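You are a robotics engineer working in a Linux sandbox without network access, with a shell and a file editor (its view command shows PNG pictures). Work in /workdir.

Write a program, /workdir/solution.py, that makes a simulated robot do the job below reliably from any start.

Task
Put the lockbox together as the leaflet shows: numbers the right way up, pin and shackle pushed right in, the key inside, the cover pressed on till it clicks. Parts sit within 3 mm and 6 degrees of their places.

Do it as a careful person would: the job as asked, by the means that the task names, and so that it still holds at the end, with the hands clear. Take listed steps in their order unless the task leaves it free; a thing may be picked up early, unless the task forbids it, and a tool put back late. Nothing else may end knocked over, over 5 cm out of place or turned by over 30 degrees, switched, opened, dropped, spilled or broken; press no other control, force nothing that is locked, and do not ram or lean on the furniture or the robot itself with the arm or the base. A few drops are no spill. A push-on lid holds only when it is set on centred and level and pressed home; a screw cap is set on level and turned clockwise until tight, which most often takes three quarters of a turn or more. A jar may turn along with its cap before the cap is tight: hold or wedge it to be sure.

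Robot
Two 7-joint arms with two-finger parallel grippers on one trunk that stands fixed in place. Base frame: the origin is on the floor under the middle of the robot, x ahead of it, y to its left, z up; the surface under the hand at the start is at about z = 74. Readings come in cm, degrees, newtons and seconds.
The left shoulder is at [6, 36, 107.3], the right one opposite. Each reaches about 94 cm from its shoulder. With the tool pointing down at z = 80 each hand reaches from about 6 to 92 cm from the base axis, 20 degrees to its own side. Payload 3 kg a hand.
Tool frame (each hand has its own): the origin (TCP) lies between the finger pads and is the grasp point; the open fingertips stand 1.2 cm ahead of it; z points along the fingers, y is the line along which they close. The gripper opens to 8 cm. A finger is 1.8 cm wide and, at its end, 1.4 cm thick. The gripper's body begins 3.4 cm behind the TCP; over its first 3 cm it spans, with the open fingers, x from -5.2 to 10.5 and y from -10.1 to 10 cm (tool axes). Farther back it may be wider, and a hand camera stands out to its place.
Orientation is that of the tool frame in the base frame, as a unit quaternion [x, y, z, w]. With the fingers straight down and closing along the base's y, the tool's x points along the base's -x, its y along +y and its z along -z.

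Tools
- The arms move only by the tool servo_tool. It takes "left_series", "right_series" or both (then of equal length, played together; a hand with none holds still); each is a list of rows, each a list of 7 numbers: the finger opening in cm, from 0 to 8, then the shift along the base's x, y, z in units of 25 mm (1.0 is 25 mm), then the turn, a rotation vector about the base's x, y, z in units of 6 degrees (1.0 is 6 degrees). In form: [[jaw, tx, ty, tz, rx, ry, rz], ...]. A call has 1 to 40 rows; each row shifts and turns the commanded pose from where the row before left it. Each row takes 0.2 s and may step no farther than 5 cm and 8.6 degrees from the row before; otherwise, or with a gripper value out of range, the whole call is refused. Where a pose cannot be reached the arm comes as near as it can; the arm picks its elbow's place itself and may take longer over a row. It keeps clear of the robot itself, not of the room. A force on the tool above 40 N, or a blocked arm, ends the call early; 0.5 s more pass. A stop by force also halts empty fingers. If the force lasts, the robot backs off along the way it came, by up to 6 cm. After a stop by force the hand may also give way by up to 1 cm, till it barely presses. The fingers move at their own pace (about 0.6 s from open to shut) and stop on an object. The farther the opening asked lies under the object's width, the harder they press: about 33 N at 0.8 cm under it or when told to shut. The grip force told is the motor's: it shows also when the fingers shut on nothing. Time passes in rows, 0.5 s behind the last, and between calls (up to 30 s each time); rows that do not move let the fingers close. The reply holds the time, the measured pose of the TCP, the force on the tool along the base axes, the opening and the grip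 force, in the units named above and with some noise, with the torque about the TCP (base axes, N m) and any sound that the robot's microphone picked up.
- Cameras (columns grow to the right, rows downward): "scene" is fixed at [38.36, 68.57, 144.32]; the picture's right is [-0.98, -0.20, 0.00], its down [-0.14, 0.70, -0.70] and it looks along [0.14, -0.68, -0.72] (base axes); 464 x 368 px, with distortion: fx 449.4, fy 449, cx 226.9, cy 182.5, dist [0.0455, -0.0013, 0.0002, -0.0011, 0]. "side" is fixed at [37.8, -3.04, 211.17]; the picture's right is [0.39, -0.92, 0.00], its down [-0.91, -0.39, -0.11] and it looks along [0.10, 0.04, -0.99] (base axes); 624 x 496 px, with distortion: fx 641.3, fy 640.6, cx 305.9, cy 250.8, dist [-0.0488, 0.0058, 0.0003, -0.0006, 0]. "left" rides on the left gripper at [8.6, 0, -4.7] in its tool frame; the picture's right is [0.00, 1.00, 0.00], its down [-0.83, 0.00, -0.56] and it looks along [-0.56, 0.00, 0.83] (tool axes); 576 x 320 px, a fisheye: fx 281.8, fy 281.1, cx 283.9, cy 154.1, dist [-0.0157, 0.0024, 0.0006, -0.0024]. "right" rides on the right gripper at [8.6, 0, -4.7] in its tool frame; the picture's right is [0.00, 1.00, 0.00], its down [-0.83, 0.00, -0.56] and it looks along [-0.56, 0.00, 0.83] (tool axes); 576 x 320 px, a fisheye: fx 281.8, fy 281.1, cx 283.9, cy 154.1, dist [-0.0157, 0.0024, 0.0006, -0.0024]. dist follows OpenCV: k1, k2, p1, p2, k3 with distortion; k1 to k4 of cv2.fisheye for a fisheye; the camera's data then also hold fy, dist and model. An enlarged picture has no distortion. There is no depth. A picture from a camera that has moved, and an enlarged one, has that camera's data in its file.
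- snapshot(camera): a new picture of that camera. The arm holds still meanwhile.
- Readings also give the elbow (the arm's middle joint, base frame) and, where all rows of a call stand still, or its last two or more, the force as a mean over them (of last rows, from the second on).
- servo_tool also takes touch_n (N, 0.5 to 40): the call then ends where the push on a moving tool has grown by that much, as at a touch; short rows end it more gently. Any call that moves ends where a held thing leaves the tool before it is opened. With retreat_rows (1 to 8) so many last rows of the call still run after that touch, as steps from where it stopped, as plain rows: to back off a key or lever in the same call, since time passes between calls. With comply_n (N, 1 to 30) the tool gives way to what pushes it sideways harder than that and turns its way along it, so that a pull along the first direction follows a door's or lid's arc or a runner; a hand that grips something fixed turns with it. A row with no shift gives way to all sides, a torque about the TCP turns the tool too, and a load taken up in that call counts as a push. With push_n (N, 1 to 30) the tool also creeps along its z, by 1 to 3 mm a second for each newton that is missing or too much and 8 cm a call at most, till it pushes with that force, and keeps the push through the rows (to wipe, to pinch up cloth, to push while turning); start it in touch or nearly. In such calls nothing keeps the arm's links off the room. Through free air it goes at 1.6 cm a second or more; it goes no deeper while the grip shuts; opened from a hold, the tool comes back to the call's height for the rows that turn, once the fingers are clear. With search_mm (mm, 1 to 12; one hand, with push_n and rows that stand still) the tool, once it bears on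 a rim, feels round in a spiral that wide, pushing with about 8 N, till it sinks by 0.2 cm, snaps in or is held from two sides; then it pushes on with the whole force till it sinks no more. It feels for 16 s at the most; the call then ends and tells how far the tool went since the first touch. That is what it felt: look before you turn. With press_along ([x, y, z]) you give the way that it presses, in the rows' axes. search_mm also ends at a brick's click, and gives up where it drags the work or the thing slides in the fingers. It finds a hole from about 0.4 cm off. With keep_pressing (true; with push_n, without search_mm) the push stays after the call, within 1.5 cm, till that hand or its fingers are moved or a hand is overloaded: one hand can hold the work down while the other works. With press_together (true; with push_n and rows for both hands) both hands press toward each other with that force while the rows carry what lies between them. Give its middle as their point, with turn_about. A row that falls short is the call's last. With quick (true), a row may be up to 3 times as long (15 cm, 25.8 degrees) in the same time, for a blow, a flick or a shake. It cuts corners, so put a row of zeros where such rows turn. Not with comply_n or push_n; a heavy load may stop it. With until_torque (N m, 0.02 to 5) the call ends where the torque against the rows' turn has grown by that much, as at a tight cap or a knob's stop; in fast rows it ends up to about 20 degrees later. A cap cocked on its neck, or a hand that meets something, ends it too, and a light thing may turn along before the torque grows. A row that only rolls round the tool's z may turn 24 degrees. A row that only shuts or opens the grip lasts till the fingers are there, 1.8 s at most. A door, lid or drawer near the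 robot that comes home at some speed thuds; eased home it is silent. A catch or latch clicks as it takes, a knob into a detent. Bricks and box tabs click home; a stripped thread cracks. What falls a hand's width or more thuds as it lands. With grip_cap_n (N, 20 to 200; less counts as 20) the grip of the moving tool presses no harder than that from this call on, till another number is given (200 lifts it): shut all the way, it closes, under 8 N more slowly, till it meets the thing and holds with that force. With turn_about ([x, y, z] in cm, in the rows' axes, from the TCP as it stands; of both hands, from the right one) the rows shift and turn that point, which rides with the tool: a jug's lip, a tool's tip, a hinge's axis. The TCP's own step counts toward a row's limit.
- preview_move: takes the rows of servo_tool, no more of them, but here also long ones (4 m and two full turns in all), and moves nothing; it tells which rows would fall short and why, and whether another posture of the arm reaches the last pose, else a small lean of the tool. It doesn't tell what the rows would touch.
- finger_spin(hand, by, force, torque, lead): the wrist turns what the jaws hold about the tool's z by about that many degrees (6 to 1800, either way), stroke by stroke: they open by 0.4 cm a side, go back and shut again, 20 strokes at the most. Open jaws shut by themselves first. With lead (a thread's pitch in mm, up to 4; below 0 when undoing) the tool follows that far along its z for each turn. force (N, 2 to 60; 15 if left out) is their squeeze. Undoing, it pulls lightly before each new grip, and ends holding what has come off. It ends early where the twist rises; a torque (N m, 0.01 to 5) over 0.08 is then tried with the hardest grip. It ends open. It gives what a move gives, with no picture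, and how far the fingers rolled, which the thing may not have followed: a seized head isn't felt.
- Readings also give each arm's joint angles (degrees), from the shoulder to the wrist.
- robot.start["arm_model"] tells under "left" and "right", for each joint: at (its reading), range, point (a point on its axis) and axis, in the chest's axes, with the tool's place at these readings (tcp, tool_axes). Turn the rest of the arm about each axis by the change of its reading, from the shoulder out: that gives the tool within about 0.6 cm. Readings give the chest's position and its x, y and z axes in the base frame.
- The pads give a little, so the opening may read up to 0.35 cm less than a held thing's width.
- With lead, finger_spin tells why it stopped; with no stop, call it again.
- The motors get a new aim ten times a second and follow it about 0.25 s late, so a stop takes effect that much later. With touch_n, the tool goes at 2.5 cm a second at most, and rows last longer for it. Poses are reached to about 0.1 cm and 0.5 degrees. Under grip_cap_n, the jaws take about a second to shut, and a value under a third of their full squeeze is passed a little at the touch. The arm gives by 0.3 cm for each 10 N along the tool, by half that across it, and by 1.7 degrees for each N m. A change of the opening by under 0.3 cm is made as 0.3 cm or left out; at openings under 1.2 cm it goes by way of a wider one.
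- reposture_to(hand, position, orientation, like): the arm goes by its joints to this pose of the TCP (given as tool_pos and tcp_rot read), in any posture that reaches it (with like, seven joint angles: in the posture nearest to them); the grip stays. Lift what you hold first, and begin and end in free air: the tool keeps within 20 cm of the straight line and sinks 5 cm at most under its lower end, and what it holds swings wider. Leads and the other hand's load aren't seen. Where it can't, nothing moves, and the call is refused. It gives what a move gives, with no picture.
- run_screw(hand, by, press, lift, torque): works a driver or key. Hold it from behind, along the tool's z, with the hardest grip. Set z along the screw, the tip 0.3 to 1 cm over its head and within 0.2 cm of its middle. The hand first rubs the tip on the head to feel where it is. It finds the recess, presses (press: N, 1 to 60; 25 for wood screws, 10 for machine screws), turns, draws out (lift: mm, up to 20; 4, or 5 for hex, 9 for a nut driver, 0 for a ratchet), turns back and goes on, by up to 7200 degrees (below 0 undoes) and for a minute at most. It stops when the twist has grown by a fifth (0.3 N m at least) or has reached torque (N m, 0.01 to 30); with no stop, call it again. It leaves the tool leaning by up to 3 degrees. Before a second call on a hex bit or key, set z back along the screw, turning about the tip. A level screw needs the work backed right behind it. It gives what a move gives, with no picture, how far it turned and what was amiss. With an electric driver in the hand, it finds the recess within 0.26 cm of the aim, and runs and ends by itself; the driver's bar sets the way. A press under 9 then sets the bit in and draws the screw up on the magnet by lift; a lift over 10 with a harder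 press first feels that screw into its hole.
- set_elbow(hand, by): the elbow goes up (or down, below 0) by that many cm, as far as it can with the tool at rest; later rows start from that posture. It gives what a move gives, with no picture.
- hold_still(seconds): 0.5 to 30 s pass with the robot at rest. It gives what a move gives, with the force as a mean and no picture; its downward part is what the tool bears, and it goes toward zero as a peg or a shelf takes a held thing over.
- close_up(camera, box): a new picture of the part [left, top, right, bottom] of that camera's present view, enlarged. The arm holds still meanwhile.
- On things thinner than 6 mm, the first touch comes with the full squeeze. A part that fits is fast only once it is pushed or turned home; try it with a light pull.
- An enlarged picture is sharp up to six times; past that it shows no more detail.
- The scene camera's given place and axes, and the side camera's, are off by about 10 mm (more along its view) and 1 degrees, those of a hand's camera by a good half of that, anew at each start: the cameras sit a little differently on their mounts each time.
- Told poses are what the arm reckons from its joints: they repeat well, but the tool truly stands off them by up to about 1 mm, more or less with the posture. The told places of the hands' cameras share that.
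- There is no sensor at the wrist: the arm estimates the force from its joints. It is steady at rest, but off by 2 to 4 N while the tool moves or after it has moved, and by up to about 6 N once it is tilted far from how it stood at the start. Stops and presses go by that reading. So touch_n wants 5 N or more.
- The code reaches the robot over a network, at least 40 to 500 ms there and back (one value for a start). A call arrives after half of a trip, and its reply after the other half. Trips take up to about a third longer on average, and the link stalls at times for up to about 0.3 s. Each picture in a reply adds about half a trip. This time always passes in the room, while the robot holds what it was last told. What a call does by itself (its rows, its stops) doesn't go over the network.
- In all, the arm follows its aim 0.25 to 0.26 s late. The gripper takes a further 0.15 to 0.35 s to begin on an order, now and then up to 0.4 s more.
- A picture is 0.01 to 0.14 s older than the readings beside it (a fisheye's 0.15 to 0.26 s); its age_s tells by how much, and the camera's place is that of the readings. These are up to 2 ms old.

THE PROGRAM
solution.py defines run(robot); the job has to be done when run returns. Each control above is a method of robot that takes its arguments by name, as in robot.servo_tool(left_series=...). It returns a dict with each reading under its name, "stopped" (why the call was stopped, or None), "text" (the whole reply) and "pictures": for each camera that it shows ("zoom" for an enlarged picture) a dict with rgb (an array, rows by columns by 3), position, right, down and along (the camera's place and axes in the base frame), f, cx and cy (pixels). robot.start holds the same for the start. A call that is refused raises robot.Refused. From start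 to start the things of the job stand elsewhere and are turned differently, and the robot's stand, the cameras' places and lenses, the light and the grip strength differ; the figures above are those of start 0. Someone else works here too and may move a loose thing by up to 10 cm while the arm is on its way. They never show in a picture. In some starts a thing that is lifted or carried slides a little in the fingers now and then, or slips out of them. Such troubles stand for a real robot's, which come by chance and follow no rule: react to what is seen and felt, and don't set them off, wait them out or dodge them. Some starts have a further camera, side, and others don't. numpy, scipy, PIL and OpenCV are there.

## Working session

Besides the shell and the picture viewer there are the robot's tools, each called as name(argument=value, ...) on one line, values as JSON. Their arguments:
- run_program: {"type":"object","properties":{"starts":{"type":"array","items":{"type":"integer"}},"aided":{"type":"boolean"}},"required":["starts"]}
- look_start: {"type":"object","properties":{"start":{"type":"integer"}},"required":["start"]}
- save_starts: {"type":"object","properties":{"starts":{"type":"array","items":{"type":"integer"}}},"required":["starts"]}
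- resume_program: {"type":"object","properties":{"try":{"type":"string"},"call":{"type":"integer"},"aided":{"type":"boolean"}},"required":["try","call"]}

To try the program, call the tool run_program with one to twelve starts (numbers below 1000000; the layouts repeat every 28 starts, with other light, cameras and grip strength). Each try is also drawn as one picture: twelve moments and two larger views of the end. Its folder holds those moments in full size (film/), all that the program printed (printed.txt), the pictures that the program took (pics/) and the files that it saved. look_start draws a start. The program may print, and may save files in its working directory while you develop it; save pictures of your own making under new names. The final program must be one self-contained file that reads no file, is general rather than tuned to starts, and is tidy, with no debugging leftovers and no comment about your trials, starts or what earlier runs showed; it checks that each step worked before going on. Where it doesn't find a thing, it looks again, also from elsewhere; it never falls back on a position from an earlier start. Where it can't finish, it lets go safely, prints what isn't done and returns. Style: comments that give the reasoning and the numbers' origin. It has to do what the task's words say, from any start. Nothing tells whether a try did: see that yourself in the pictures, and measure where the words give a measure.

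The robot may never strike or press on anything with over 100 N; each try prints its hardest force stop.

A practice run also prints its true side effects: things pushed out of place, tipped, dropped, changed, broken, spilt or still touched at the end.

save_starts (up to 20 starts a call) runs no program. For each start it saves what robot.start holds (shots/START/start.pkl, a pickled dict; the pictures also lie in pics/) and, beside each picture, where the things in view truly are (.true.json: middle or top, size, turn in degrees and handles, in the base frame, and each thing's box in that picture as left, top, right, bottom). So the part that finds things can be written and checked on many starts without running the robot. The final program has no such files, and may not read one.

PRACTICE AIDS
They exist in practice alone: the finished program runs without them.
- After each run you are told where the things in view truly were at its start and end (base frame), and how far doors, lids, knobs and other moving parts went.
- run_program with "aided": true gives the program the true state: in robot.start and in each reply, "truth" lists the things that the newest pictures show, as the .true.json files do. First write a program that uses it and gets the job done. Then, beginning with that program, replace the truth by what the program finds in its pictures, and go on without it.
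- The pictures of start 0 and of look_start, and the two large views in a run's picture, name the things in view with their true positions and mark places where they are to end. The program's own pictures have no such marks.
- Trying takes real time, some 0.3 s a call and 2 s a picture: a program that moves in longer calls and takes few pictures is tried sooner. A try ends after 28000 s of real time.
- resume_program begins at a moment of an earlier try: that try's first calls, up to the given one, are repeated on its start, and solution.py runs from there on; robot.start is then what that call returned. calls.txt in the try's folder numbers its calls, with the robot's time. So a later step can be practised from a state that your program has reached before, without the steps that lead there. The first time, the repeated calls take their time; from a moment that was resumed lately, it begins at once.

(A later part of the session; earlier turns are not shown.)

View /workdir/v/m_scene.png

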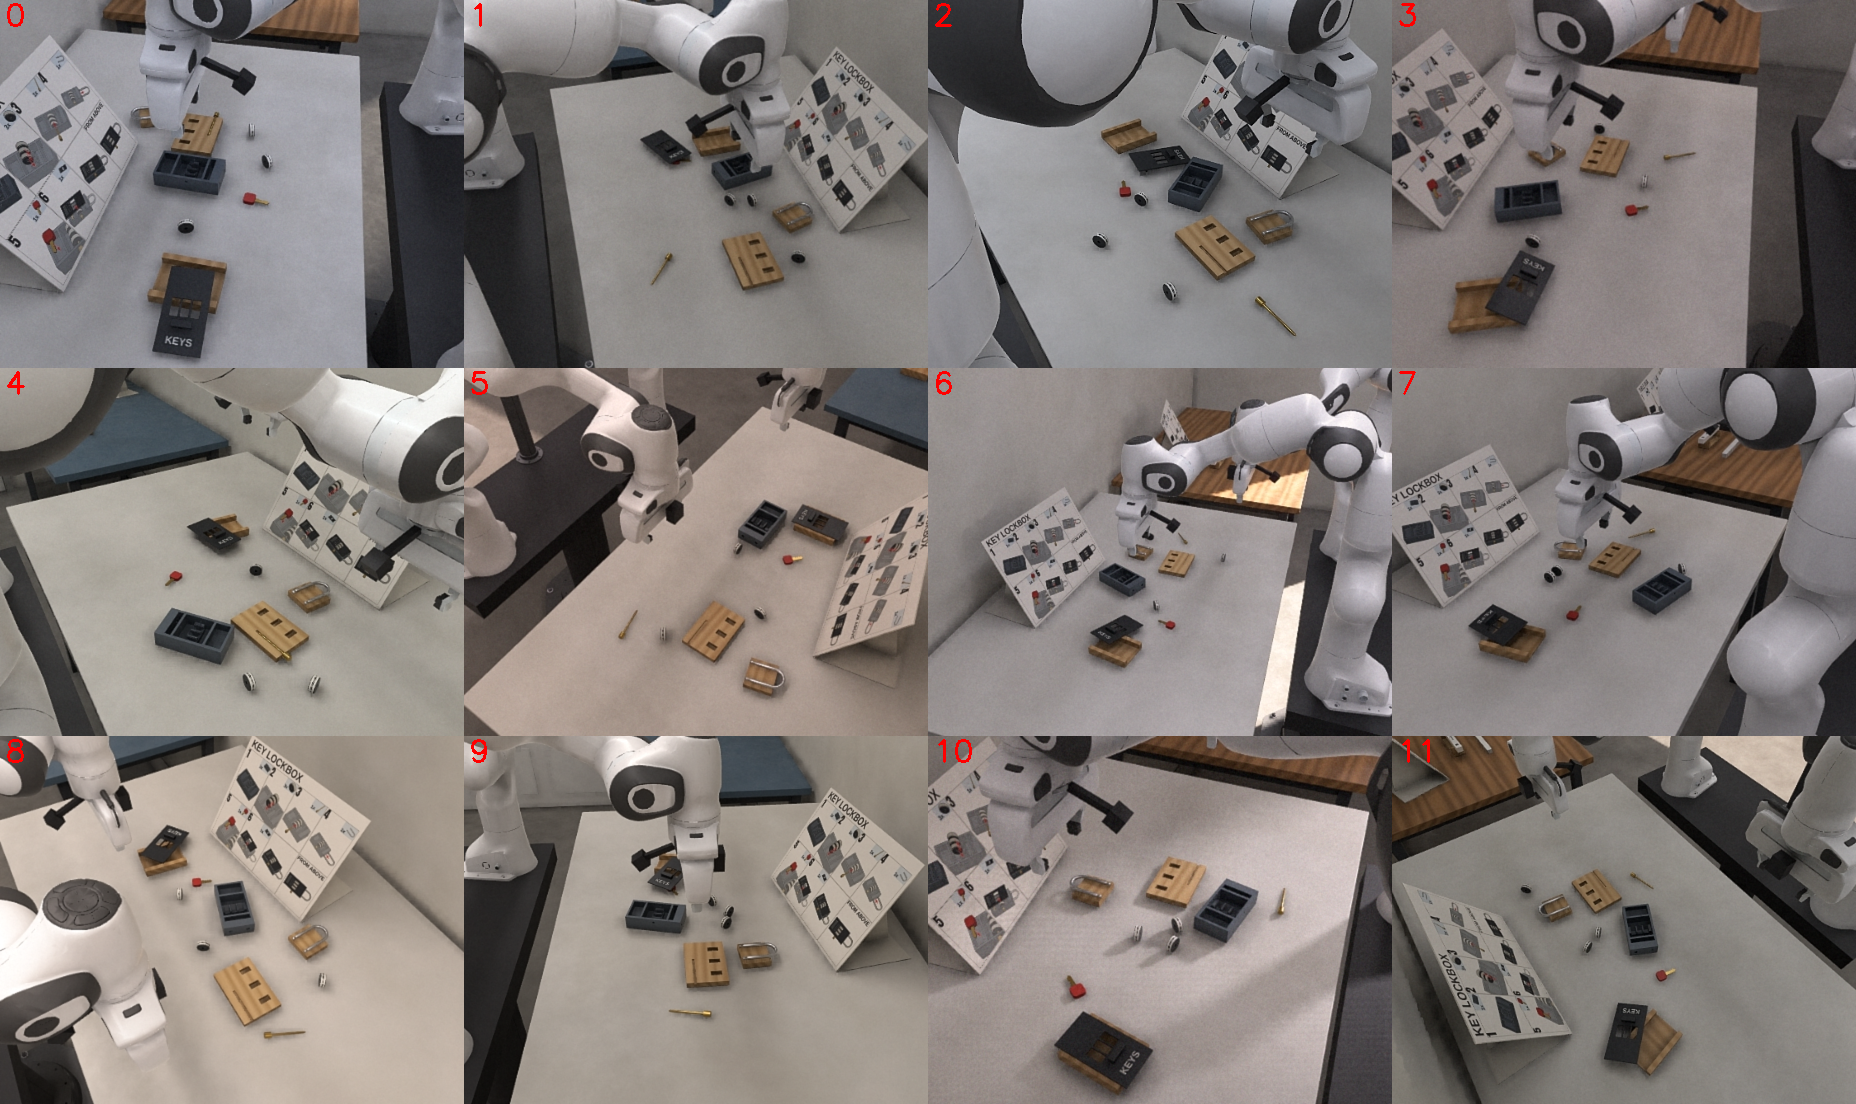

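View /workdir/v/m_side.png

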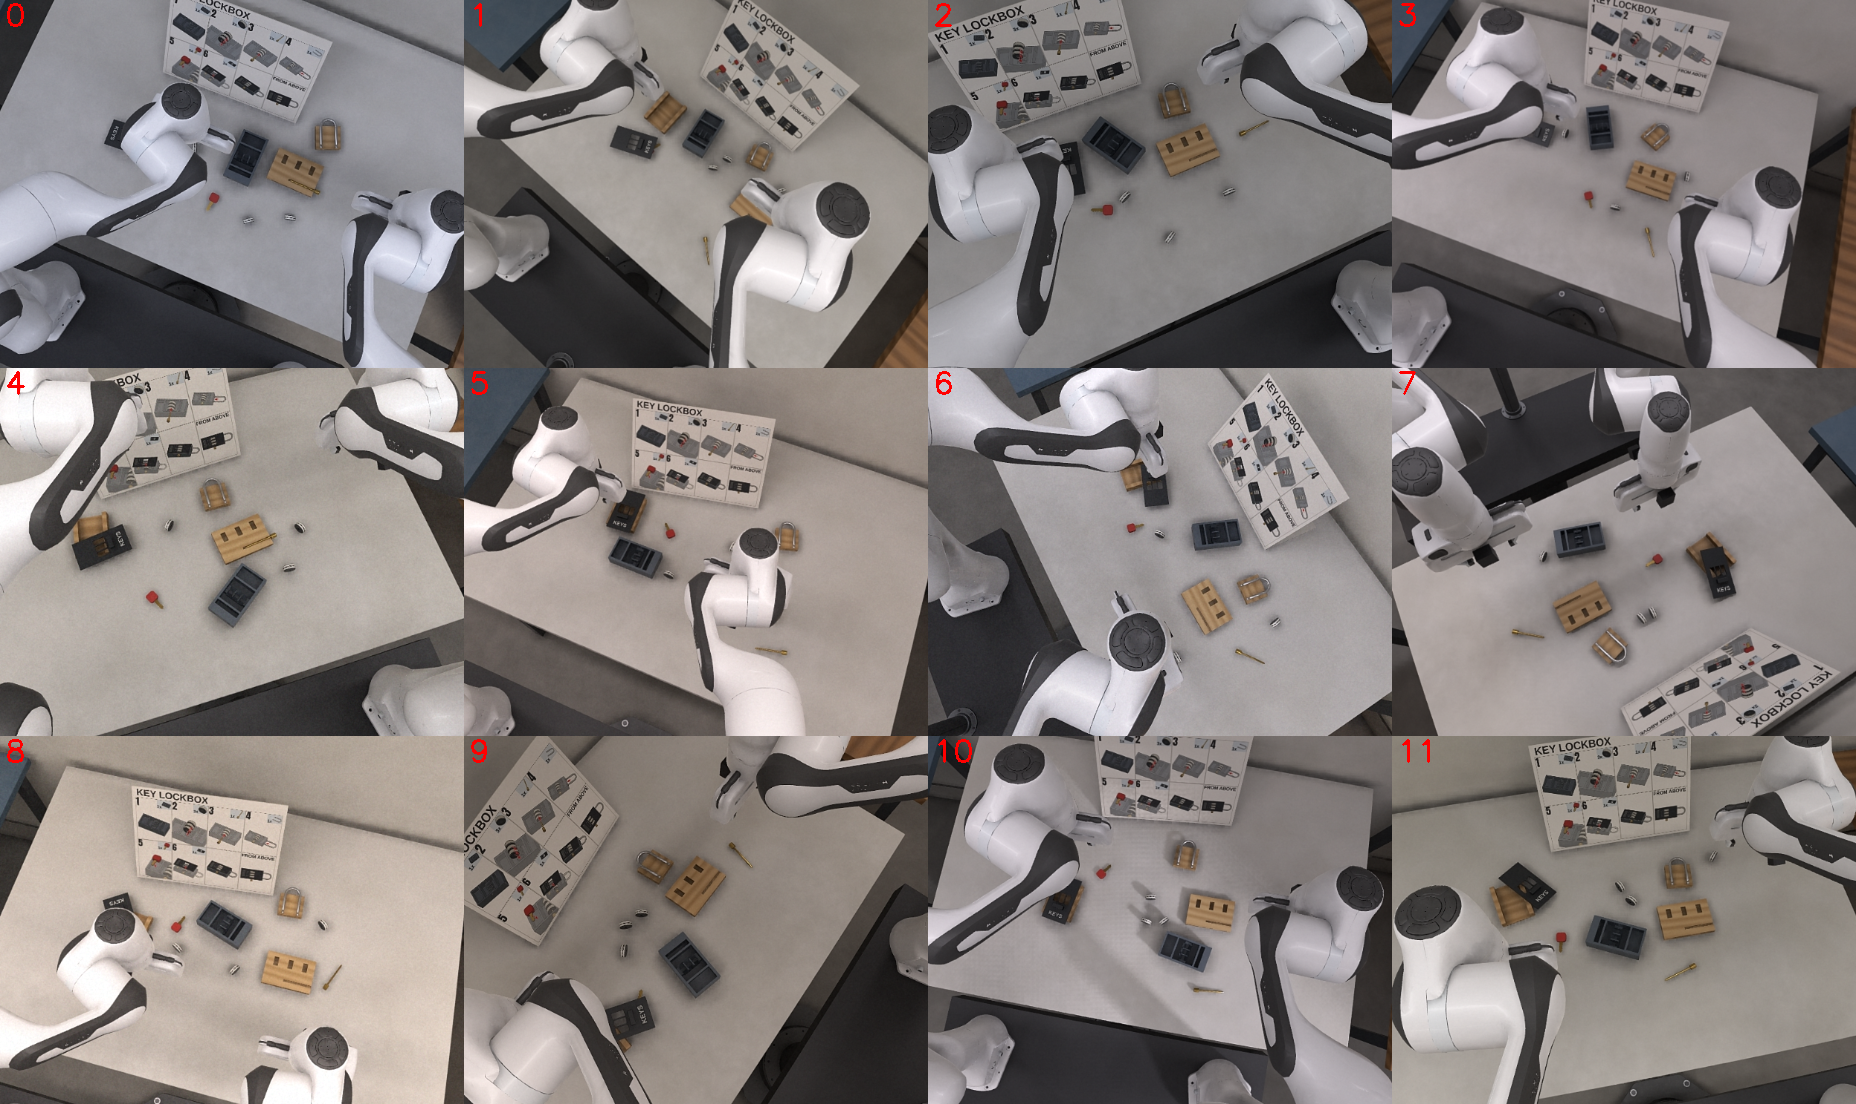

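```bash
cd /workdir; cat > lay.py <<'E'
import json,glob,pickle
def truth(s):
    T={}
    for f in sorted(glob.glob(f'/workdir/shots/{s}/pics/*.true.json')):
        for t in json.load(open(f))['things']:
            T[(t['name'],tuple(t['centre']))]=t
    return [t for k,t in sorted(T.items())]
if __name__=='__main__':
  for s in range(28):
    T=truth(s)
    def f(n): return ' '.join('(%.0f,%.0f,%.1f y%d t%d)'%(*t['centre'],t['yaw'],t['tilt']) for t in T if t['name']==n)
    print(s,'case',f('lockbox case'),'cover',f('lockbox cover'),'pin',f('axle pin'),'shk',f('steel shackle'),'leaf',f('leaflet'))
  print(set((t['name'],tuple(t['size'])) for s in range(28) for t in truth(s)))
E
python3 lay.py
cat > solution.py <<'E'
import numpy as np
from PIL import Image
def run(robot):
    print(robot.start['truth'] if 'truth' in robot.start else None)
    r=robot.servo_tool(left_series=[[8,0,1.2,0,0,0,0]]*10)
    print(r['text'])
    p=r['pictures']
    print({k:{a:(b if a!='rgb' else b.shape) for a,b in v.items()} for k,v in p.items()})
    r=robot.close_up(camera='side',box=[215,0,335,130])
    print(r['text'])
    print({k:{a:(b if a!='rgb' else b.shape) for a,b in v.items()} for k,v in r['pictures'].items()})
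    r=robot.close_up(camera='side',box=[320,20,450,170])
    r=robot.close_up(camera='side',box=[280,170,380,260])
    r=robot.close_up(camera='scene',box=[145,140,235,205])
    r=robot.close_up(camera='left',box=[200,100,300,160])
    print({k:{a:(b if a!='rgb' else b.shape) for a,b in v.items()} for k,v in r['pictures'].items()})
    r=robot.snapshot(camera='left')
    print(r['text'])
E
```

```text
0 case (61,0,75.9 y89 t0) cover (53,33,76.2 y-178 t14) pin (60,-18,75.5 y-91 t0) shk (77,-19,76.2 y-68 t0) leaf (85,12,87.3 y-89 t0)
1 case (69,14,75.9 y99 t0) cover (52,30,75.6 y22 t1) pin (41,-12,74.5 y48 t26) shk (77,-5,76.2 y-77 t0) leaf 
2 case (64,7,75.9 y-59 t0) cover (63,21,75.2 y79 t5) pin (55,-29,74.5 y93 t26) shk (70,-12,76.2 y-99 t0) leaf (89,14,87.3 y-93 t0)
3 case (78,7,75.9 y-64 t0) cover (70,28,76.4 y-1 t20) pin (47,-21,74.5 y31 t26) shk (82,-12,76.2 y-117 t0) leaf 
4 case (40,-6,75.9 y37 t0) cover (63,25,76.5 y8 t0) pin (53,-16,75.5 y-82 t0) shk (71,-8,76.2 y-91 t0) leaf (89,2,87.3 y-87 t0)
5 case (63,17,75.9 y180 t0) cover (77,26,76.5 y-86 t0) pin (52,-30,74.5 y-78 t26) shk (88,-23,76.2 y-75 t0) leaf 
6 case (75,13,75.9 y67 t0) cover (67,37,76.3 y157 t8) pin (64,-24,74.5 y126 t26) shk (77,-8,76.2 y-98 t0) leaf (98,21,87.3 y-96 t0)
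7 case (43,-2,75.9 y163 t0) cover (71,29,76.5 y78 t18) pin (61,-27,74.5 y-128 t26) shk (76,-8,76.2 y-71 t0) leaf 
8 case (75,-4,75.9 y161 t0) cover (69,26,76.5 y123 t1) pin (68,-38,74.5 y156 t26) shk (87,-21,76.2 y-86 t0) leaf 
9 case (50,3,75.9 y-104 t0) cover (55,24,76.3 y-34 t6) pin (56,-30,74.5 y-13 t26) shk (74,-13,76.2 y-87 t0) leaf 
10 case (43,-19,75.9 y169 t0) cover (52,21,76.5 y-100 t0) pin (32,-28,74.5 y95 t26) shk (74,-15,76.2 y-92 t0) leaf (93,-6,87.3 y-84 t0)
11 case (59,10,75.9 y-26 t0) cover (78,31,76.2 y-45 t16) pin (47,-5,74.5 y-74 t26) shk (76,-11,76.2 y-96 t0) leaf (99,3,87.3 y-90 t0)
12 case (70,15,75.9 y-4 t0) cover (64,33,75.9 y50 t16) pin (57,-15,74.5 y-112 t26) shk (79,-8,76.2 y-61 t0) leaf 
13 case (68,-3,75.9 y-90 t0) cover (53,20,76.5 y-108 t0) pin (54,-37,74.5 y-8 t26) shk (77,-22,76.2 y-75 t0) leaf (94,0,87.3 y-92 t0)
14 case (71,5,75.9 y-110 t0) cover (81,26,76.4 y-125 t21) pin (58,-20,74.5 y-125 t5) shk (85,-13,76.2 y-97 t0) leaf 
15 case (44,-6,75.9 y-151 t0) cover (59,24,76.4 y65 t15) pin (46,-25,74.5 y-137 t64) shk (77,-21,76.2 y-96 t0) leaf (97,4,87.3 y-95 t0)
16 case (72,8,75.9 y170 t0) cover (70,32,76.3 y155 t14) pin (58,-30,74.5 y33 t26) shk (81,-20,76.2 y-105 t0) leaf 
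17 case (56,8,75.9 y-32 t0) cover (58,38,76.1 y178 t13) pin (31,-20,74.5 y37 t26) shk (71,-8,76.2 y-110 t0) leaf (92,17,87.3 y-82 t0)
18 case (73,0,75.9 y79 t0) cover (76,20,76.0 y-47 t11) pin (66,-33,74.5 y98 t26) shk (78,-13,76.2 y-91 t0) leaf 
19 case (56,-2,75.9 y96 t0) cover (63,23,76.5 y-127 t18) pin (46,-19,74.5 y-64 t26) shk (74,-19,76.2 y-61 t0) leaf 
20 case (73,5,75.9 y-166 t0) cover (62,33,76.2 y45 t14) pin (68,-24,74.5 y-157 t26) shk (75,-10,76.2 y-90 t0) leaf 
21 case (61,-7,75.9 y103 t0) cover (76,29,75.2 y85 t5) pin (64,-33,75.5 y-86 t0) shk (83,-15,76.2 y-57 t0) leaf (103,2,87.3 y-98 t0)
22 case (75,15,75.9 y15 t0) cover (62,37,76.5 y-9 t0) pin (79,-22,74.5 y40 t26) shk (76,-4,76.2 y-121 t0) leaf (94,19,87.3 y-85 t0)
23 case (65,14,75.9 y-102 t0) cover (65,37,76.5 y46 t16) pin (64,-20,74.5 y16 t26) shk (76,-7,76.2 y-60 t0) leaf 
24 case (55,2,75.9 y129 t0) cover (80,20,76.2 y-160 t25) pin (72,-40,74.5 y166 t26) shk (79,-18,76.2 y-116 t0) leaf 
25 case (75,-3,75.9 y-111 t0) cover (69,25,76.6 y3 t11) pin (60,-31,75.5 y-80 t0) shk (76,-25,76.2 y-73 t0) leaf 
26 case (73,4,75.9 y-14 t0) cover (65,34,76.5 y166 t0) pin (45,-15,74.5 y161 t26) shk (73,-14,76.2 y-95 t0) leaf (94,-1,87.3 y-98 t0)
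27 case (71,12,75.9 y116 t0) cover (74,39,76.0 y96 t13) pin (62,-27,74.5 y157 t26) shk (73,-4,76.2 y-100 t0) leaf (95,16,87.3 y-94 t0)
{('cover rest block', (9.2, 12.0, 2.4)), ('axle pin', (9.1, 1.3, 1.3)), ('leaflet', (42.0, 19.3, 26.5)), ('shackle block', (7.2, 6.8, 1.8)), ('door key', (5.6, 2.6, 1.0)), ('lockbox cover', (7.8, 14.4, 3.1)), ('lockbox case', (7.8, 14.4, 3.8)), ('wheel holder', (14.0, 9.6, 1.6)), ('steel shackle', (5.7, 9.0, 1.0)), ('number wheel', (1.2, 3.1, 3.1))}
```

run_program(starts=[0], aided=true)

```text
start 0: the program ran to its end; ended at 4 s after 7 calls; force stops 0; side effects: none; picture: runs/003_start0/film.png
truly, at the start (base frame, cm): lockbox case middle [60.7, 0.2, 75.9], turned 89.0 degrees; number wheel middle [49.8, -18.0, 75.5], turned -166.0 degrees; number wheel middle [44.5, -7.4, 75.5], turned -142.0 degrees; number wheel middle [57.9, 15.0, 75.5], turned -71.0 degrees; axle pin middle [59.7, -18.5, 75.5], turned -91.0 degrees; steel shackle middle [76.9, -18.9, 76.2], turned -68.0 degrees; door key middle [45.2, 4.3, 74.5], turned 174.0 degrees; lockbox cover middle [53.1, 33.0, 76.2], turned -178.0 degrees; cover rest block middle [54.1, 27.2, 75.2], turned -91.0 degrees; leaflet middle [85.3, 12.0, 87.3], turned -89.0 degrees; wheel holder middle [62.6, -14.4, 74.8], turned -91.0 degrees; shackle block middle [75.6, -19.4, 74.9], turned -68.0 degrees
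truly, at the end (base frame, cm): lockbox case middle [60.7, 0.2, 75.9], turned 89.0 degrees; number wheel middle [49.8, -18.0, 75.5], turned -166.0 degrees; number wheel middle [44.5, -7.4, 75.5], turned -142.0 degrees; number wheel middle [57.9, 15.0, 75.5], turned -71.0 degrees; axle pin middle [59.7, -18.5, 75.5], turned -91.0 degrees; steel shackle middle [76.9, -18.9, 76.2], turned -68.0 degrees; door key middle [45.2, 4.3, 74.5], turned 174.0 degrees; lockbox cover middle [53.1, 33.0, 76.2], turned -178.0 degrees; cover rest block middle [54.1, 27.2, 75.2], turned -91.0 degrees; wheel holder middle [62.6, -14.4, 74.8], turned -91.0 degrees; shackle block middle [75.6, -19.4, 74.9], turned -68.0 degrees
.2, 3.1, 3.1], 'yaw': -71.0, 'tilt': 0, 'foot_top_z': [74.0, 77.1]}, {'name': 'axle pin', 'centre': [59.7, -18.5, 75.5], 'size': [9.1, 1.3, 1.3], 'yaw': -91.0, 'tilt': 0, 'foot_top_z': [74.8, 76.1]}, {'name': 'steel shackle', 'centre': [76.9, -18.9, 76.2], 'size': [5.7, 9.0, 1.0], 'yaw': -68.0, 'tilt': 0, 'foot_top_z': [75.7, 76.8]}, {'name': 'door key', 'centre': [45.2, 4.3, 74.5], 'size': [5.6, 2.6, 1.0], 'yaw': 174.0, 'tilt': 0, 'foot_top_z': [74.0, 75.0]}, {'name': 'lockbox cover', 'centre': [53.1, 33.0, 76.2], 'size': [7.8, 14.4, 3.1], 'yaw': -178.0, 'tilt': 14, 'foot_top_z': [72.9, 79.5]}, {'name': 'cover rest block', 'centre': [54.1, 27.2, 75.2], 'size': [9.2, 12.0, 2.4], 'yaw': -91.0, 'tilt': 0, 'foot_top_z': [74.0, 76.4]}, {'name': 'leaflet', 'centre': [85.3, 12.0, 87.3], 'size': [42.0, 19.3, 26.5], 'yaw': -89.0, 'tilt': 0, 'foot_top_z': [74.0, 100.5]}, {'name': 'wheel holder', 'centre': [62.6, -14.4, 74.8], 'size': [14.0, 9.6, 1.6], 'yaw': -91.0, 'tilt': 0, 'foot_top_z': [74.0, 75.6]}, {'name': 'shackle block', 'centre': [75.6, -19.4, 74.9], 'size': [7.2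, 6.8, 1.8], 'yaw': -68.0, 'tilt': 0, 'foot_top_z': [74.0, 75.8]}]
clock: 2.6
left_tool_pos: [56.74, 43.08, 102.13]
left_tcp_rot: [0.001, 1.0, -0.001, 0.0]
left_force: [-0.5, -2.3, -0.3]
left_wrist_torque: [0.35, 0.11, 0.09]
left_width: 7.99
left_finger_force: 0.0
left_joint angles: [3.5, -2.7, -11.4, 129.5, -0.5, 53.1, -7.7]
left_elbow: [12.71, 37.2, 139.19]
right_tool_pos: [55.38, -34.58, 108.31]
right_tcp_rot: [0.0, 1.0, 0.0, 0.0]
right_force: [-0.6, -0.4, 0.3]
right_wrist_torque: [-0.05, 0.0, -0.01]
right_width: 7.99
right_finger_force: 0.1
right_joint angles: [1.4, -9.6, 0.3, 127.7, 0.0, 61.9, 1.6]
right_elbow: [8.81, -35.9, 139.81]
left joints allow a turn about the tool's z of: [200.0, -120.0]
chest position: [-0.0, -0.03, 107.31]
chest axes: [[1.0, 0.0001, 0.0], [-0.0001, 1.0, 0.0002], [0.0, -0.0002, 1.0]]
{}
3.76 times; it has an f, cx and cy of its own
{'zoom': {'position': array([ 37.8 ,  -3.04, 211.17]), 'right': array([ 0.3915, -0.9202,  0.    ]), 'down': array([-0.9147, -0.3891, -0.1092]), 'along': array([ 0.1005,  0.0428, -0.994 ]), 'f': 2410.4, 'cx': 428.7, 'cy': 952.0, 'age_s': 0.108, 'rgb': (497, 624, 3)}}
{'zoom': {'position': array([ 48.13,  43.14, 106.87]), 'right': array([0.0019, 1.    , 0.0018]), 'down': array([ 0.8271, -0.0026,  0.5622]), 'along': array([ 5.622e-01,  4.000e-04, -8.271e-01]), 'f': 1560.3, 'cx': 485.6, 'cy': 428.0, 'age_s': 0.18, 'rgb': (576, 576, 3)}}
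taken
```

```bash
cd /workdir; ls -R runs | head -50; cat runs/003_start0/calls.txt; cat runs/003_start0/pics/*zoom*.json
```

```text
runs:
003_start0

runs/003_start0:
calls.txt
film
film.png
pics
printed.txt
solution.py

runs/003_start0/film:
00_0s.png
01_0s.png
02_0s.png
03_0s.png
04_0s.png
05_0s.png
06_4s.png
07_4s.png
08_4s.png
09_4s.png
10_4s.png
11_4s.png

runs/003_start0/pics:
000_left.json
000_left.png
000_right.json
000_right.png
000_scene.json
000_scene.png
000_side.json
000_side.png
002_zoom.json
002_zoom.png
003_zoom.json
003_zoom.png
004_zoom.json
004_zoom.png
005_zoom.json
005_zoom.png
006_zoom.json
006_zoom.png
007_left.json
007_left.png
1 2.6 s servo_tool
2 2.7 s close_up
3 2.8 s close_up
4 3.0 s close_up
5 3.1 s close_up
6 3.3 s close_up
7 3.4 s snapshot
{"position": [37.8, -3.04, 211.17], "right": [0.3915, -0.9202, 0.0], "down": [-0.9147, -0.3891, -0.1092], "along": [0.1005, 0.0428, -0.994], "f": 2410.4, "cx": 428.7, "cy": 952.0, "age_s": 0.108}{"position": [37.8, -3.04, 211.17], "right": [0.3915, -0.9202, 0.0], "down": [-0.9147, -0.3891, -0.1092], "along": [0.1005, 0.0428, -0.994], "f": 2090.9, "cx": 51.6, "cy": 760.5, "age_s": 0.091}{"position": [37.8, -3.04, 211.17], "right": [0.3915, -0.9202, 0.0], "down": [-0.9147, -0.3891, -0.1092], "along": [0.1005, 0.0428, -0.994], "f": 3529.4, "cx": 178.8, "cy": 445.9, "age_s": 0.108}{"position": [38.36, 68.57, 144.32], "right": [-0.9806, -0.1958, 0.0], "down": [-0.1405, 0.7039, -0.6963], "along": [0.1363, -0.6828, -0.7178], "f": 2322.0, "cx": 422.3, "cy": 238.4, "age_s": 0.104}{"position": [48.13, 43.14, 106.87], "right": [0.0019, 1.0, 0.0018], "down": [0.8271, -0.0026, 0.5622], "along": [0.5622, 0.0004, -0.8271], "f": 1560.3, "cx": 485.6, "cy": 428.0, "age_s": 0.18}
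```

View /workdir/runs/003_start0/film.png

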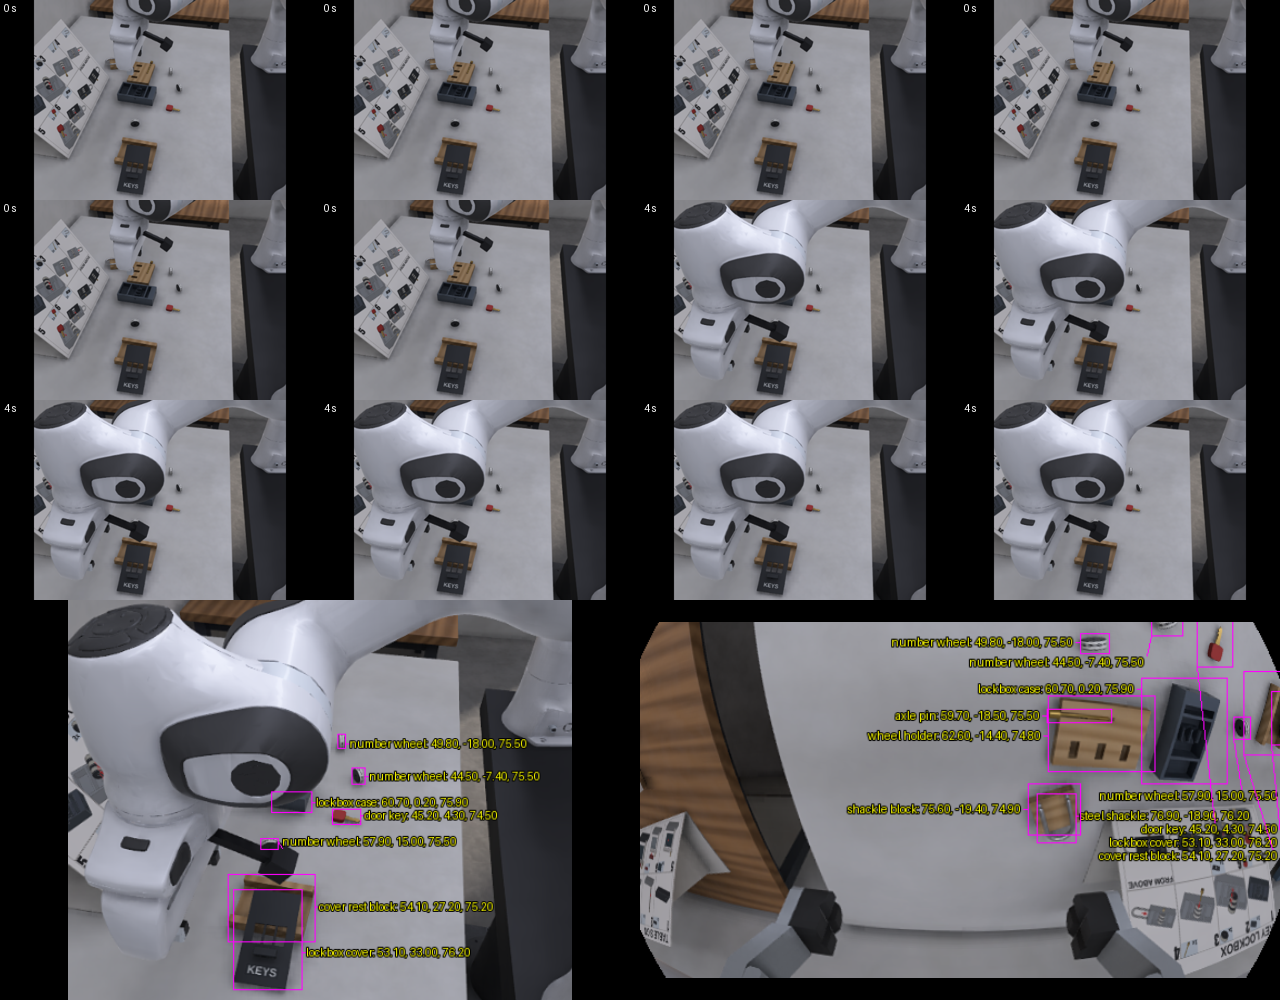

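```bash
cd /workdir; cat > base.py <<'E'
import math, pickle
import numpy as np, cv2
from scipy.spatial.transform import Rotation as Rot

DOWN = np.array([[-1.,0,0],[0,1,0],[0,0,-1]])
CAM_AT = np.array([8.6,0,-4.7]); CAM_ALONG=np.array([-0.561,0,0.828])
def rz(d): return Rot.from_euler('z',d,degrees=True).as_matrix()
def ry(d): return Rot.from_euler('y',d,degrees=True).as_matrix()
def rx(d): return Rot.from_euler('x',d,degrees=True).as_matrix()
class Bot:
    def __init__(s,robot):
        s.r=robot; s.last=robot.start; s.p={}; s.R={}; s.jaw={}
        s.log=[]
        for h in('left','right'):
            s.sync(h); s.jaw[h]=round(s.last[h+'_width'],1)
    def sync(s,h):
        s.p[h]=np.array(s.last[h+'_tool_pos'],float); s.R[h]=Rot.from_quat(s.last[h+'_tcp_rot']).as_matrix()
    def move(s,h,p=None,R=None,jaw=None,step=3.,**kw):
        p=s.p[h] if p is None else np.array(p,float); R=s.R[h] if R is None else R
        if jaw is not None: s.jaw[h]=jaw
        d=p-s.p[h]; w=Rot.from_matrix(R@s.R[h].T).as_rotvec(degrees=True)
        n=max(1,math.ceil(np.linalg.norm(d)/step),math.ceil(np.linalg.norm(w)/8))
        row=[s.jaw[h],*(d/n/2.5),*(w/n/6)]
        while n>0:
            s.last=s.r.servo_tool(**{h+'_series':[[float(x) for x in row]]*min(n,40)},**kw); n-=40
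            if s.last['stopped']: break
        s.p[h],s.R[h]=p,R
        e=np.array(s.last[h+'_tool_pos'])-p
        print(h,'to',p.round(2),'err',e.round(2),'F',s.last[h+'_force'],'w',s.last[h+'_width'],s.last['stopped'])
        if s.last['stopped'] or np.linalg.norm(e)>.5: print(s.last['text']); s.sync(h)
        return s.last
    def aim(s,h,target,dist,yaw=0,pitch=0):
        R=rz(yaw)@ry(pitch)@DOWN
        p=np.array(target,float)-R@CAM_ALONG*dist-R@CAM_AT
        return s.move(h,p,R)
    def zoom(s,h,half,name,c=(284,154)):
        r=s.r.close_up(camera=h,box=[c[0]-half,max(0,c[1]-half),c[0]+half,min(320,c[1]+half)])
        pic=r['pictures']['zoom']; s.log.append((name,pic,s.last))
        cv2.imwrite(name+'.png',pic['rgb'][:,:,::-1])
        pickle.dump(s.log,open('log.pkl','wb'))
        return pic
E
cat > exp.py <<'E'
def run(robot):
    b=Bot(robot)
    T={t['name']:t for t in robot.start['truth']}
    b.move('left',[50,12,108])
    b.aim('left',[86,12,88],45,0,-5)
    b.zoom('left',150,'leaf')
    for i,(u,v) in enumerate([(u,v) for v in (120,190) for u in (190,255,320,385)]):
        b.zoom('left',48,'leaf%d'%i,(u,v))
    b.aim('left',[60.7,0.2,76],22,0,30)
    b.zoom('left',110,'case')
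    b.aim('left',[60.7,0.2,76],20,0,0)
    b.zoom('left',110,'case2')
    b.aim('left',[60.7,0.2,76],20,-90,0)
    b.zoom('left',110,'case3')
    b.aim('left',[57.9,15,75.5],18,-71,0)
    b.zoom('left',48,'wheel1')
    b.aim('left',[57.9,15,75.5],18,19,0)
    b.zoom('left',48,'wheel2')
    b.aim('left',[57.9,15,75.5],18,109,0)
    b.zoom('left',48,'wheel3')
    b.aim('left',[53.1,33,76.2],22,0,0)
    b.zoom('left',110,'cover')
    b.aim('left',[45.2,4.3,74.5],20,0,0)
    b.zoom('left',55,'key')
    b.move('left',[50,35,105])
    b.aim('right',[59.7,-18.5,75.5],20,0,0)
    b.zoom('right',80,'pin')
    b.aim('right',[76.9,-18.9,76.2],20,0,0)
    b.zoom('right',80,'shackle')
E
cat base.py exp.py > solution.py
```

```text
(no output)
```

run_program(starts=[0], aided=true)

```text
start 0: the program ran to its end; ended at 36 s after 32 calls; force stops 0; side effects: none; picture: runs/004_start0/film.png
truly, at the start (base frame, cm): lockbox case middle [60.7, 0.2, 75.9], turned 89.0 degrees; number wheel middle [49.8, -18.0, 75.5], turned -166.0 degrees; number wheel middle [44.5, -7.4, 75.5], turned -142.0 degrees; number wheel middle [57.9, 15.0, 75.5], turned -71.0 degrees; axle pin middle [59.7, -18.5, 75.5], turned -91.0 degrees; steel shackle middle [76.9, -18.9, 76.2], turned -68.0 degrees; door key middle [45.2, 4.3, 74.5], turned 174.0 degrees; lockbox cover middle [53.1, 33.0, 76.2], turned -178.0 degrees; cover rest block middle [54.1, 27.2, 75.2], turned -91.0 degrees; leaflet middle [85.3, 12.0, 87.3], turned -89.0 degrees; wheel holder middle [62.6, -14.4, 74.8], turned -91.0 degrees; shackle block middle [75.6, -19.4, 74.9], turned -68.0 degrees
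truly, at the end (base frame, cm): lockbox case middle [60.7, 0.2, 75.9], turned 89.0 degrees; number wheel middle [49.8, -18.0, 75.5], turned -166.0 degrees; number wheel middle [44.5, -7.4, 75.5], turned -142.0 degrees; number wheel middle [57.9, 15.0, 75.5], turned -71.0 degrees; axle pin middle [59.7, -18.5, 75.5], turned -91.0 degrees; steel shackle middle [76.9, -18.9, 76.2], turned -68.0 degrees; door key middle [45.2, 4.3, 74.5], turned 174.0 degrees; lockbox cover middle [53.1, 33.0, 76.2], turned -178.0 degrees; shackle block middle [75.6, -19.4, 74.9], turned -68.0 degrees; wheel holder middle [62.6, -14.4, 74.8], turned -91.0 degrees; cover rest block middle [54.1, 27.2, 75.2], turned -91.0 degrees; leaflet middle [85.3, 12.0, 87.3], turned -89.0 degrees
left to [ 50.  12. 108.] err [-0.06 -0.03  0.03] F [-0.8, 0.2, 1.3] w 7.99 None
left to [ 66.58  12.   118.99] err [-0.08  0.07  0.01] F [0.1, -0.1, -0.7] w 7.99 None
left to [64.22  0.2  89.58] err [0.02 0.03 0.05] F [-0.5, -0.2, 0.9] w 7.99 None
left to [58.08  0.2  87.86] err [0.04 0.05 0.05] F [-0.4, -1.0, -0.1] w 7.99 None
left to [60.7   2.82 87.86] err [ 0.03 -0.01  0.09] F [-1.6, 0.1, 0.9] w 7.99 None
left to [57.41 16.42 85.7 ] err [-0.05  0.06  0.05] F [-0.1, -2.1, -0.6] w 7.99 None
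left to [56.48 14.51 85.7 ] err [0.04 0.01 0.06] F [-1.5, 0.1, 0.9] w 7.99 None
left to [58.39 13.58 85.7 ] err [ 0.08 -0.02  0.08] F [-0.3, -0.9, -0.5] w 7.99 None
left to [49.36 33.   89.72] err [0.11 0.07 0.12] F [-1.4, -3.1, -0.2] w 7.99 None
left to [42.58  4.3  86.36] err [0.07 0.08 0.03] F [-0.6, 0.9, -0.1] w 7.99 None
left to [ 50.  35. 105.] err [ 0.03  0.04 -0.01] F [-1.2, -2.1, 1.6] w 7.99 None
right to [ 57.08 -18.5   87.36] err [-0.    0.01 -0.07] F [-0.4, -0.6, 0.0] w 7.99 None
right to [ 74.28 -18.9   88.06] err [-0.01  0.    0.07] F [-0.5, 0.1, 0.4] w 7.99 None
```

```bash
cd /workdir; ls runs/004_start0; cat > mont.py <<'E'
import sys,cv2,numpy as np
def mont(files,out,n=3,size=None):
    ims=[cv2.imread(f) if isinstance(f,str) else f for f in files]
    if size: ims=[cv2.resize(i,None,fx=size/i.shape[1],fy=size/i.shape[1],interpolation=cv2.INTER_AREA if size<i.shape[1] else cv2.INTER_CUBIC) for i in ims]
    H=max(i.shape[0] for i in ims);W=max(i.shape[1] for i in ims)
    n=min(n,len(ims))
    M=np.zeros((H*((len(ims)+n-1)//n),W*n,3),np.uint8)
    for k,i in enumerate(ims): M[k//n*H:k//n*H+i.shape[0],k%n*W:k%n*W+i.shape[1]]=i
    cv2.imwrite(out,M)
if __name__=='__main__':
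    mont(sys.argv[4:],sys.argv[1],int(sys.argv[2]),int(sys.argv[3]))
E
cd runs/004_start0; python3 ../../mont.py ../../v/a.png 4 450 leaf7.png leaf6.png leaf5.png leaf4.png leaf3.png leaf2.png leaf1.png leaf0.png; python3 -c "
import cv2
ims=[cv2.imread('leaf%d.png'%i)[::-1,::-1] for i in (7,6,5,4,3,2,1,0)]
import sys; sys.path.insert(0,'../..')
from mont import mont
mont(ims,'../../v/a.png',4,480)"
```

```text
calls.txt
case.png
case2.png
case3.png
cover.png
film
film.png
key.png
leaf.png
leaf0.png
leaf1.png
leaf2.png
leaf3.png
leaf4.png
leaf5.png
leaf6.png
leaf7.png
log.pkl
pics
pin.png
printed.txt
shackle.png
solution.py
wheel1.png
wheel2.png
wheel3.png
```

View /workdir/v/a.png

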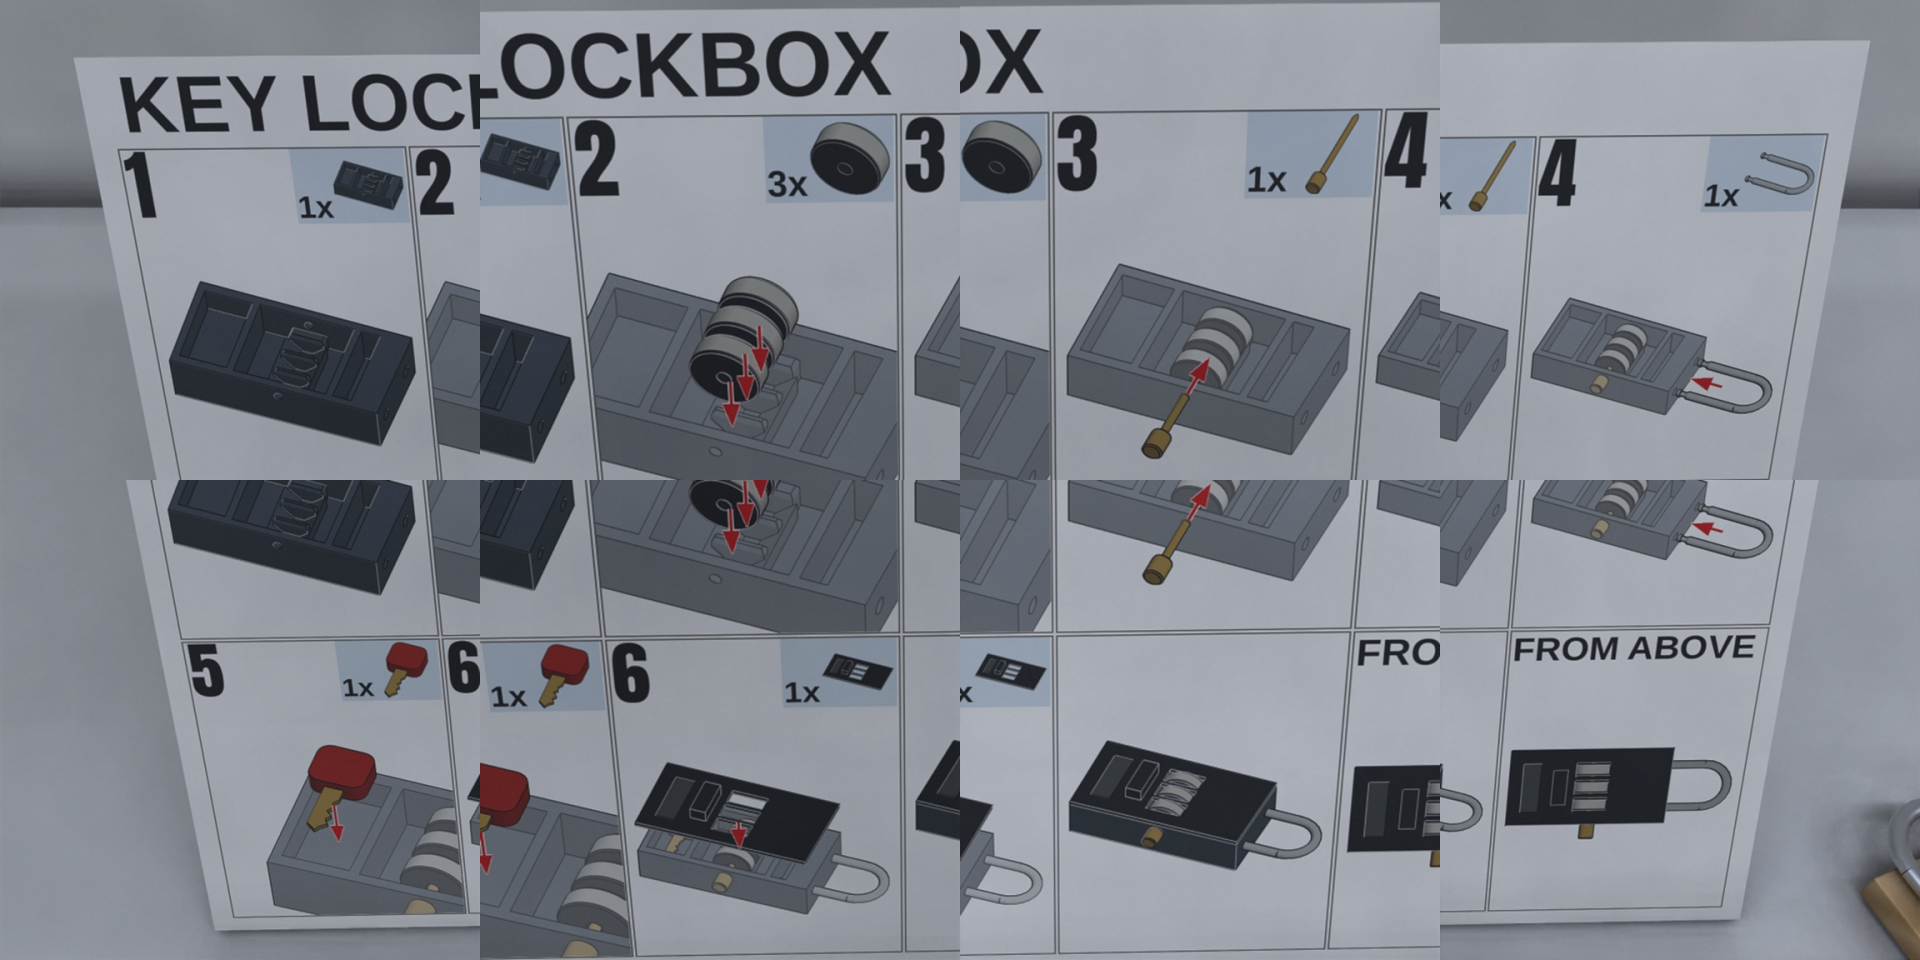

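```bash
cd /workdir/runs/004_start0; python3 ../../mont.py ../../v/a.png 3 576 case.png case2.png case3.png wheel1.png wheel2.png wheel3.png;  python3 ../../mont.py ../../v/b.png 2 576 cover.png key.png pin.png shackle.png
```

```text
(no output)
```

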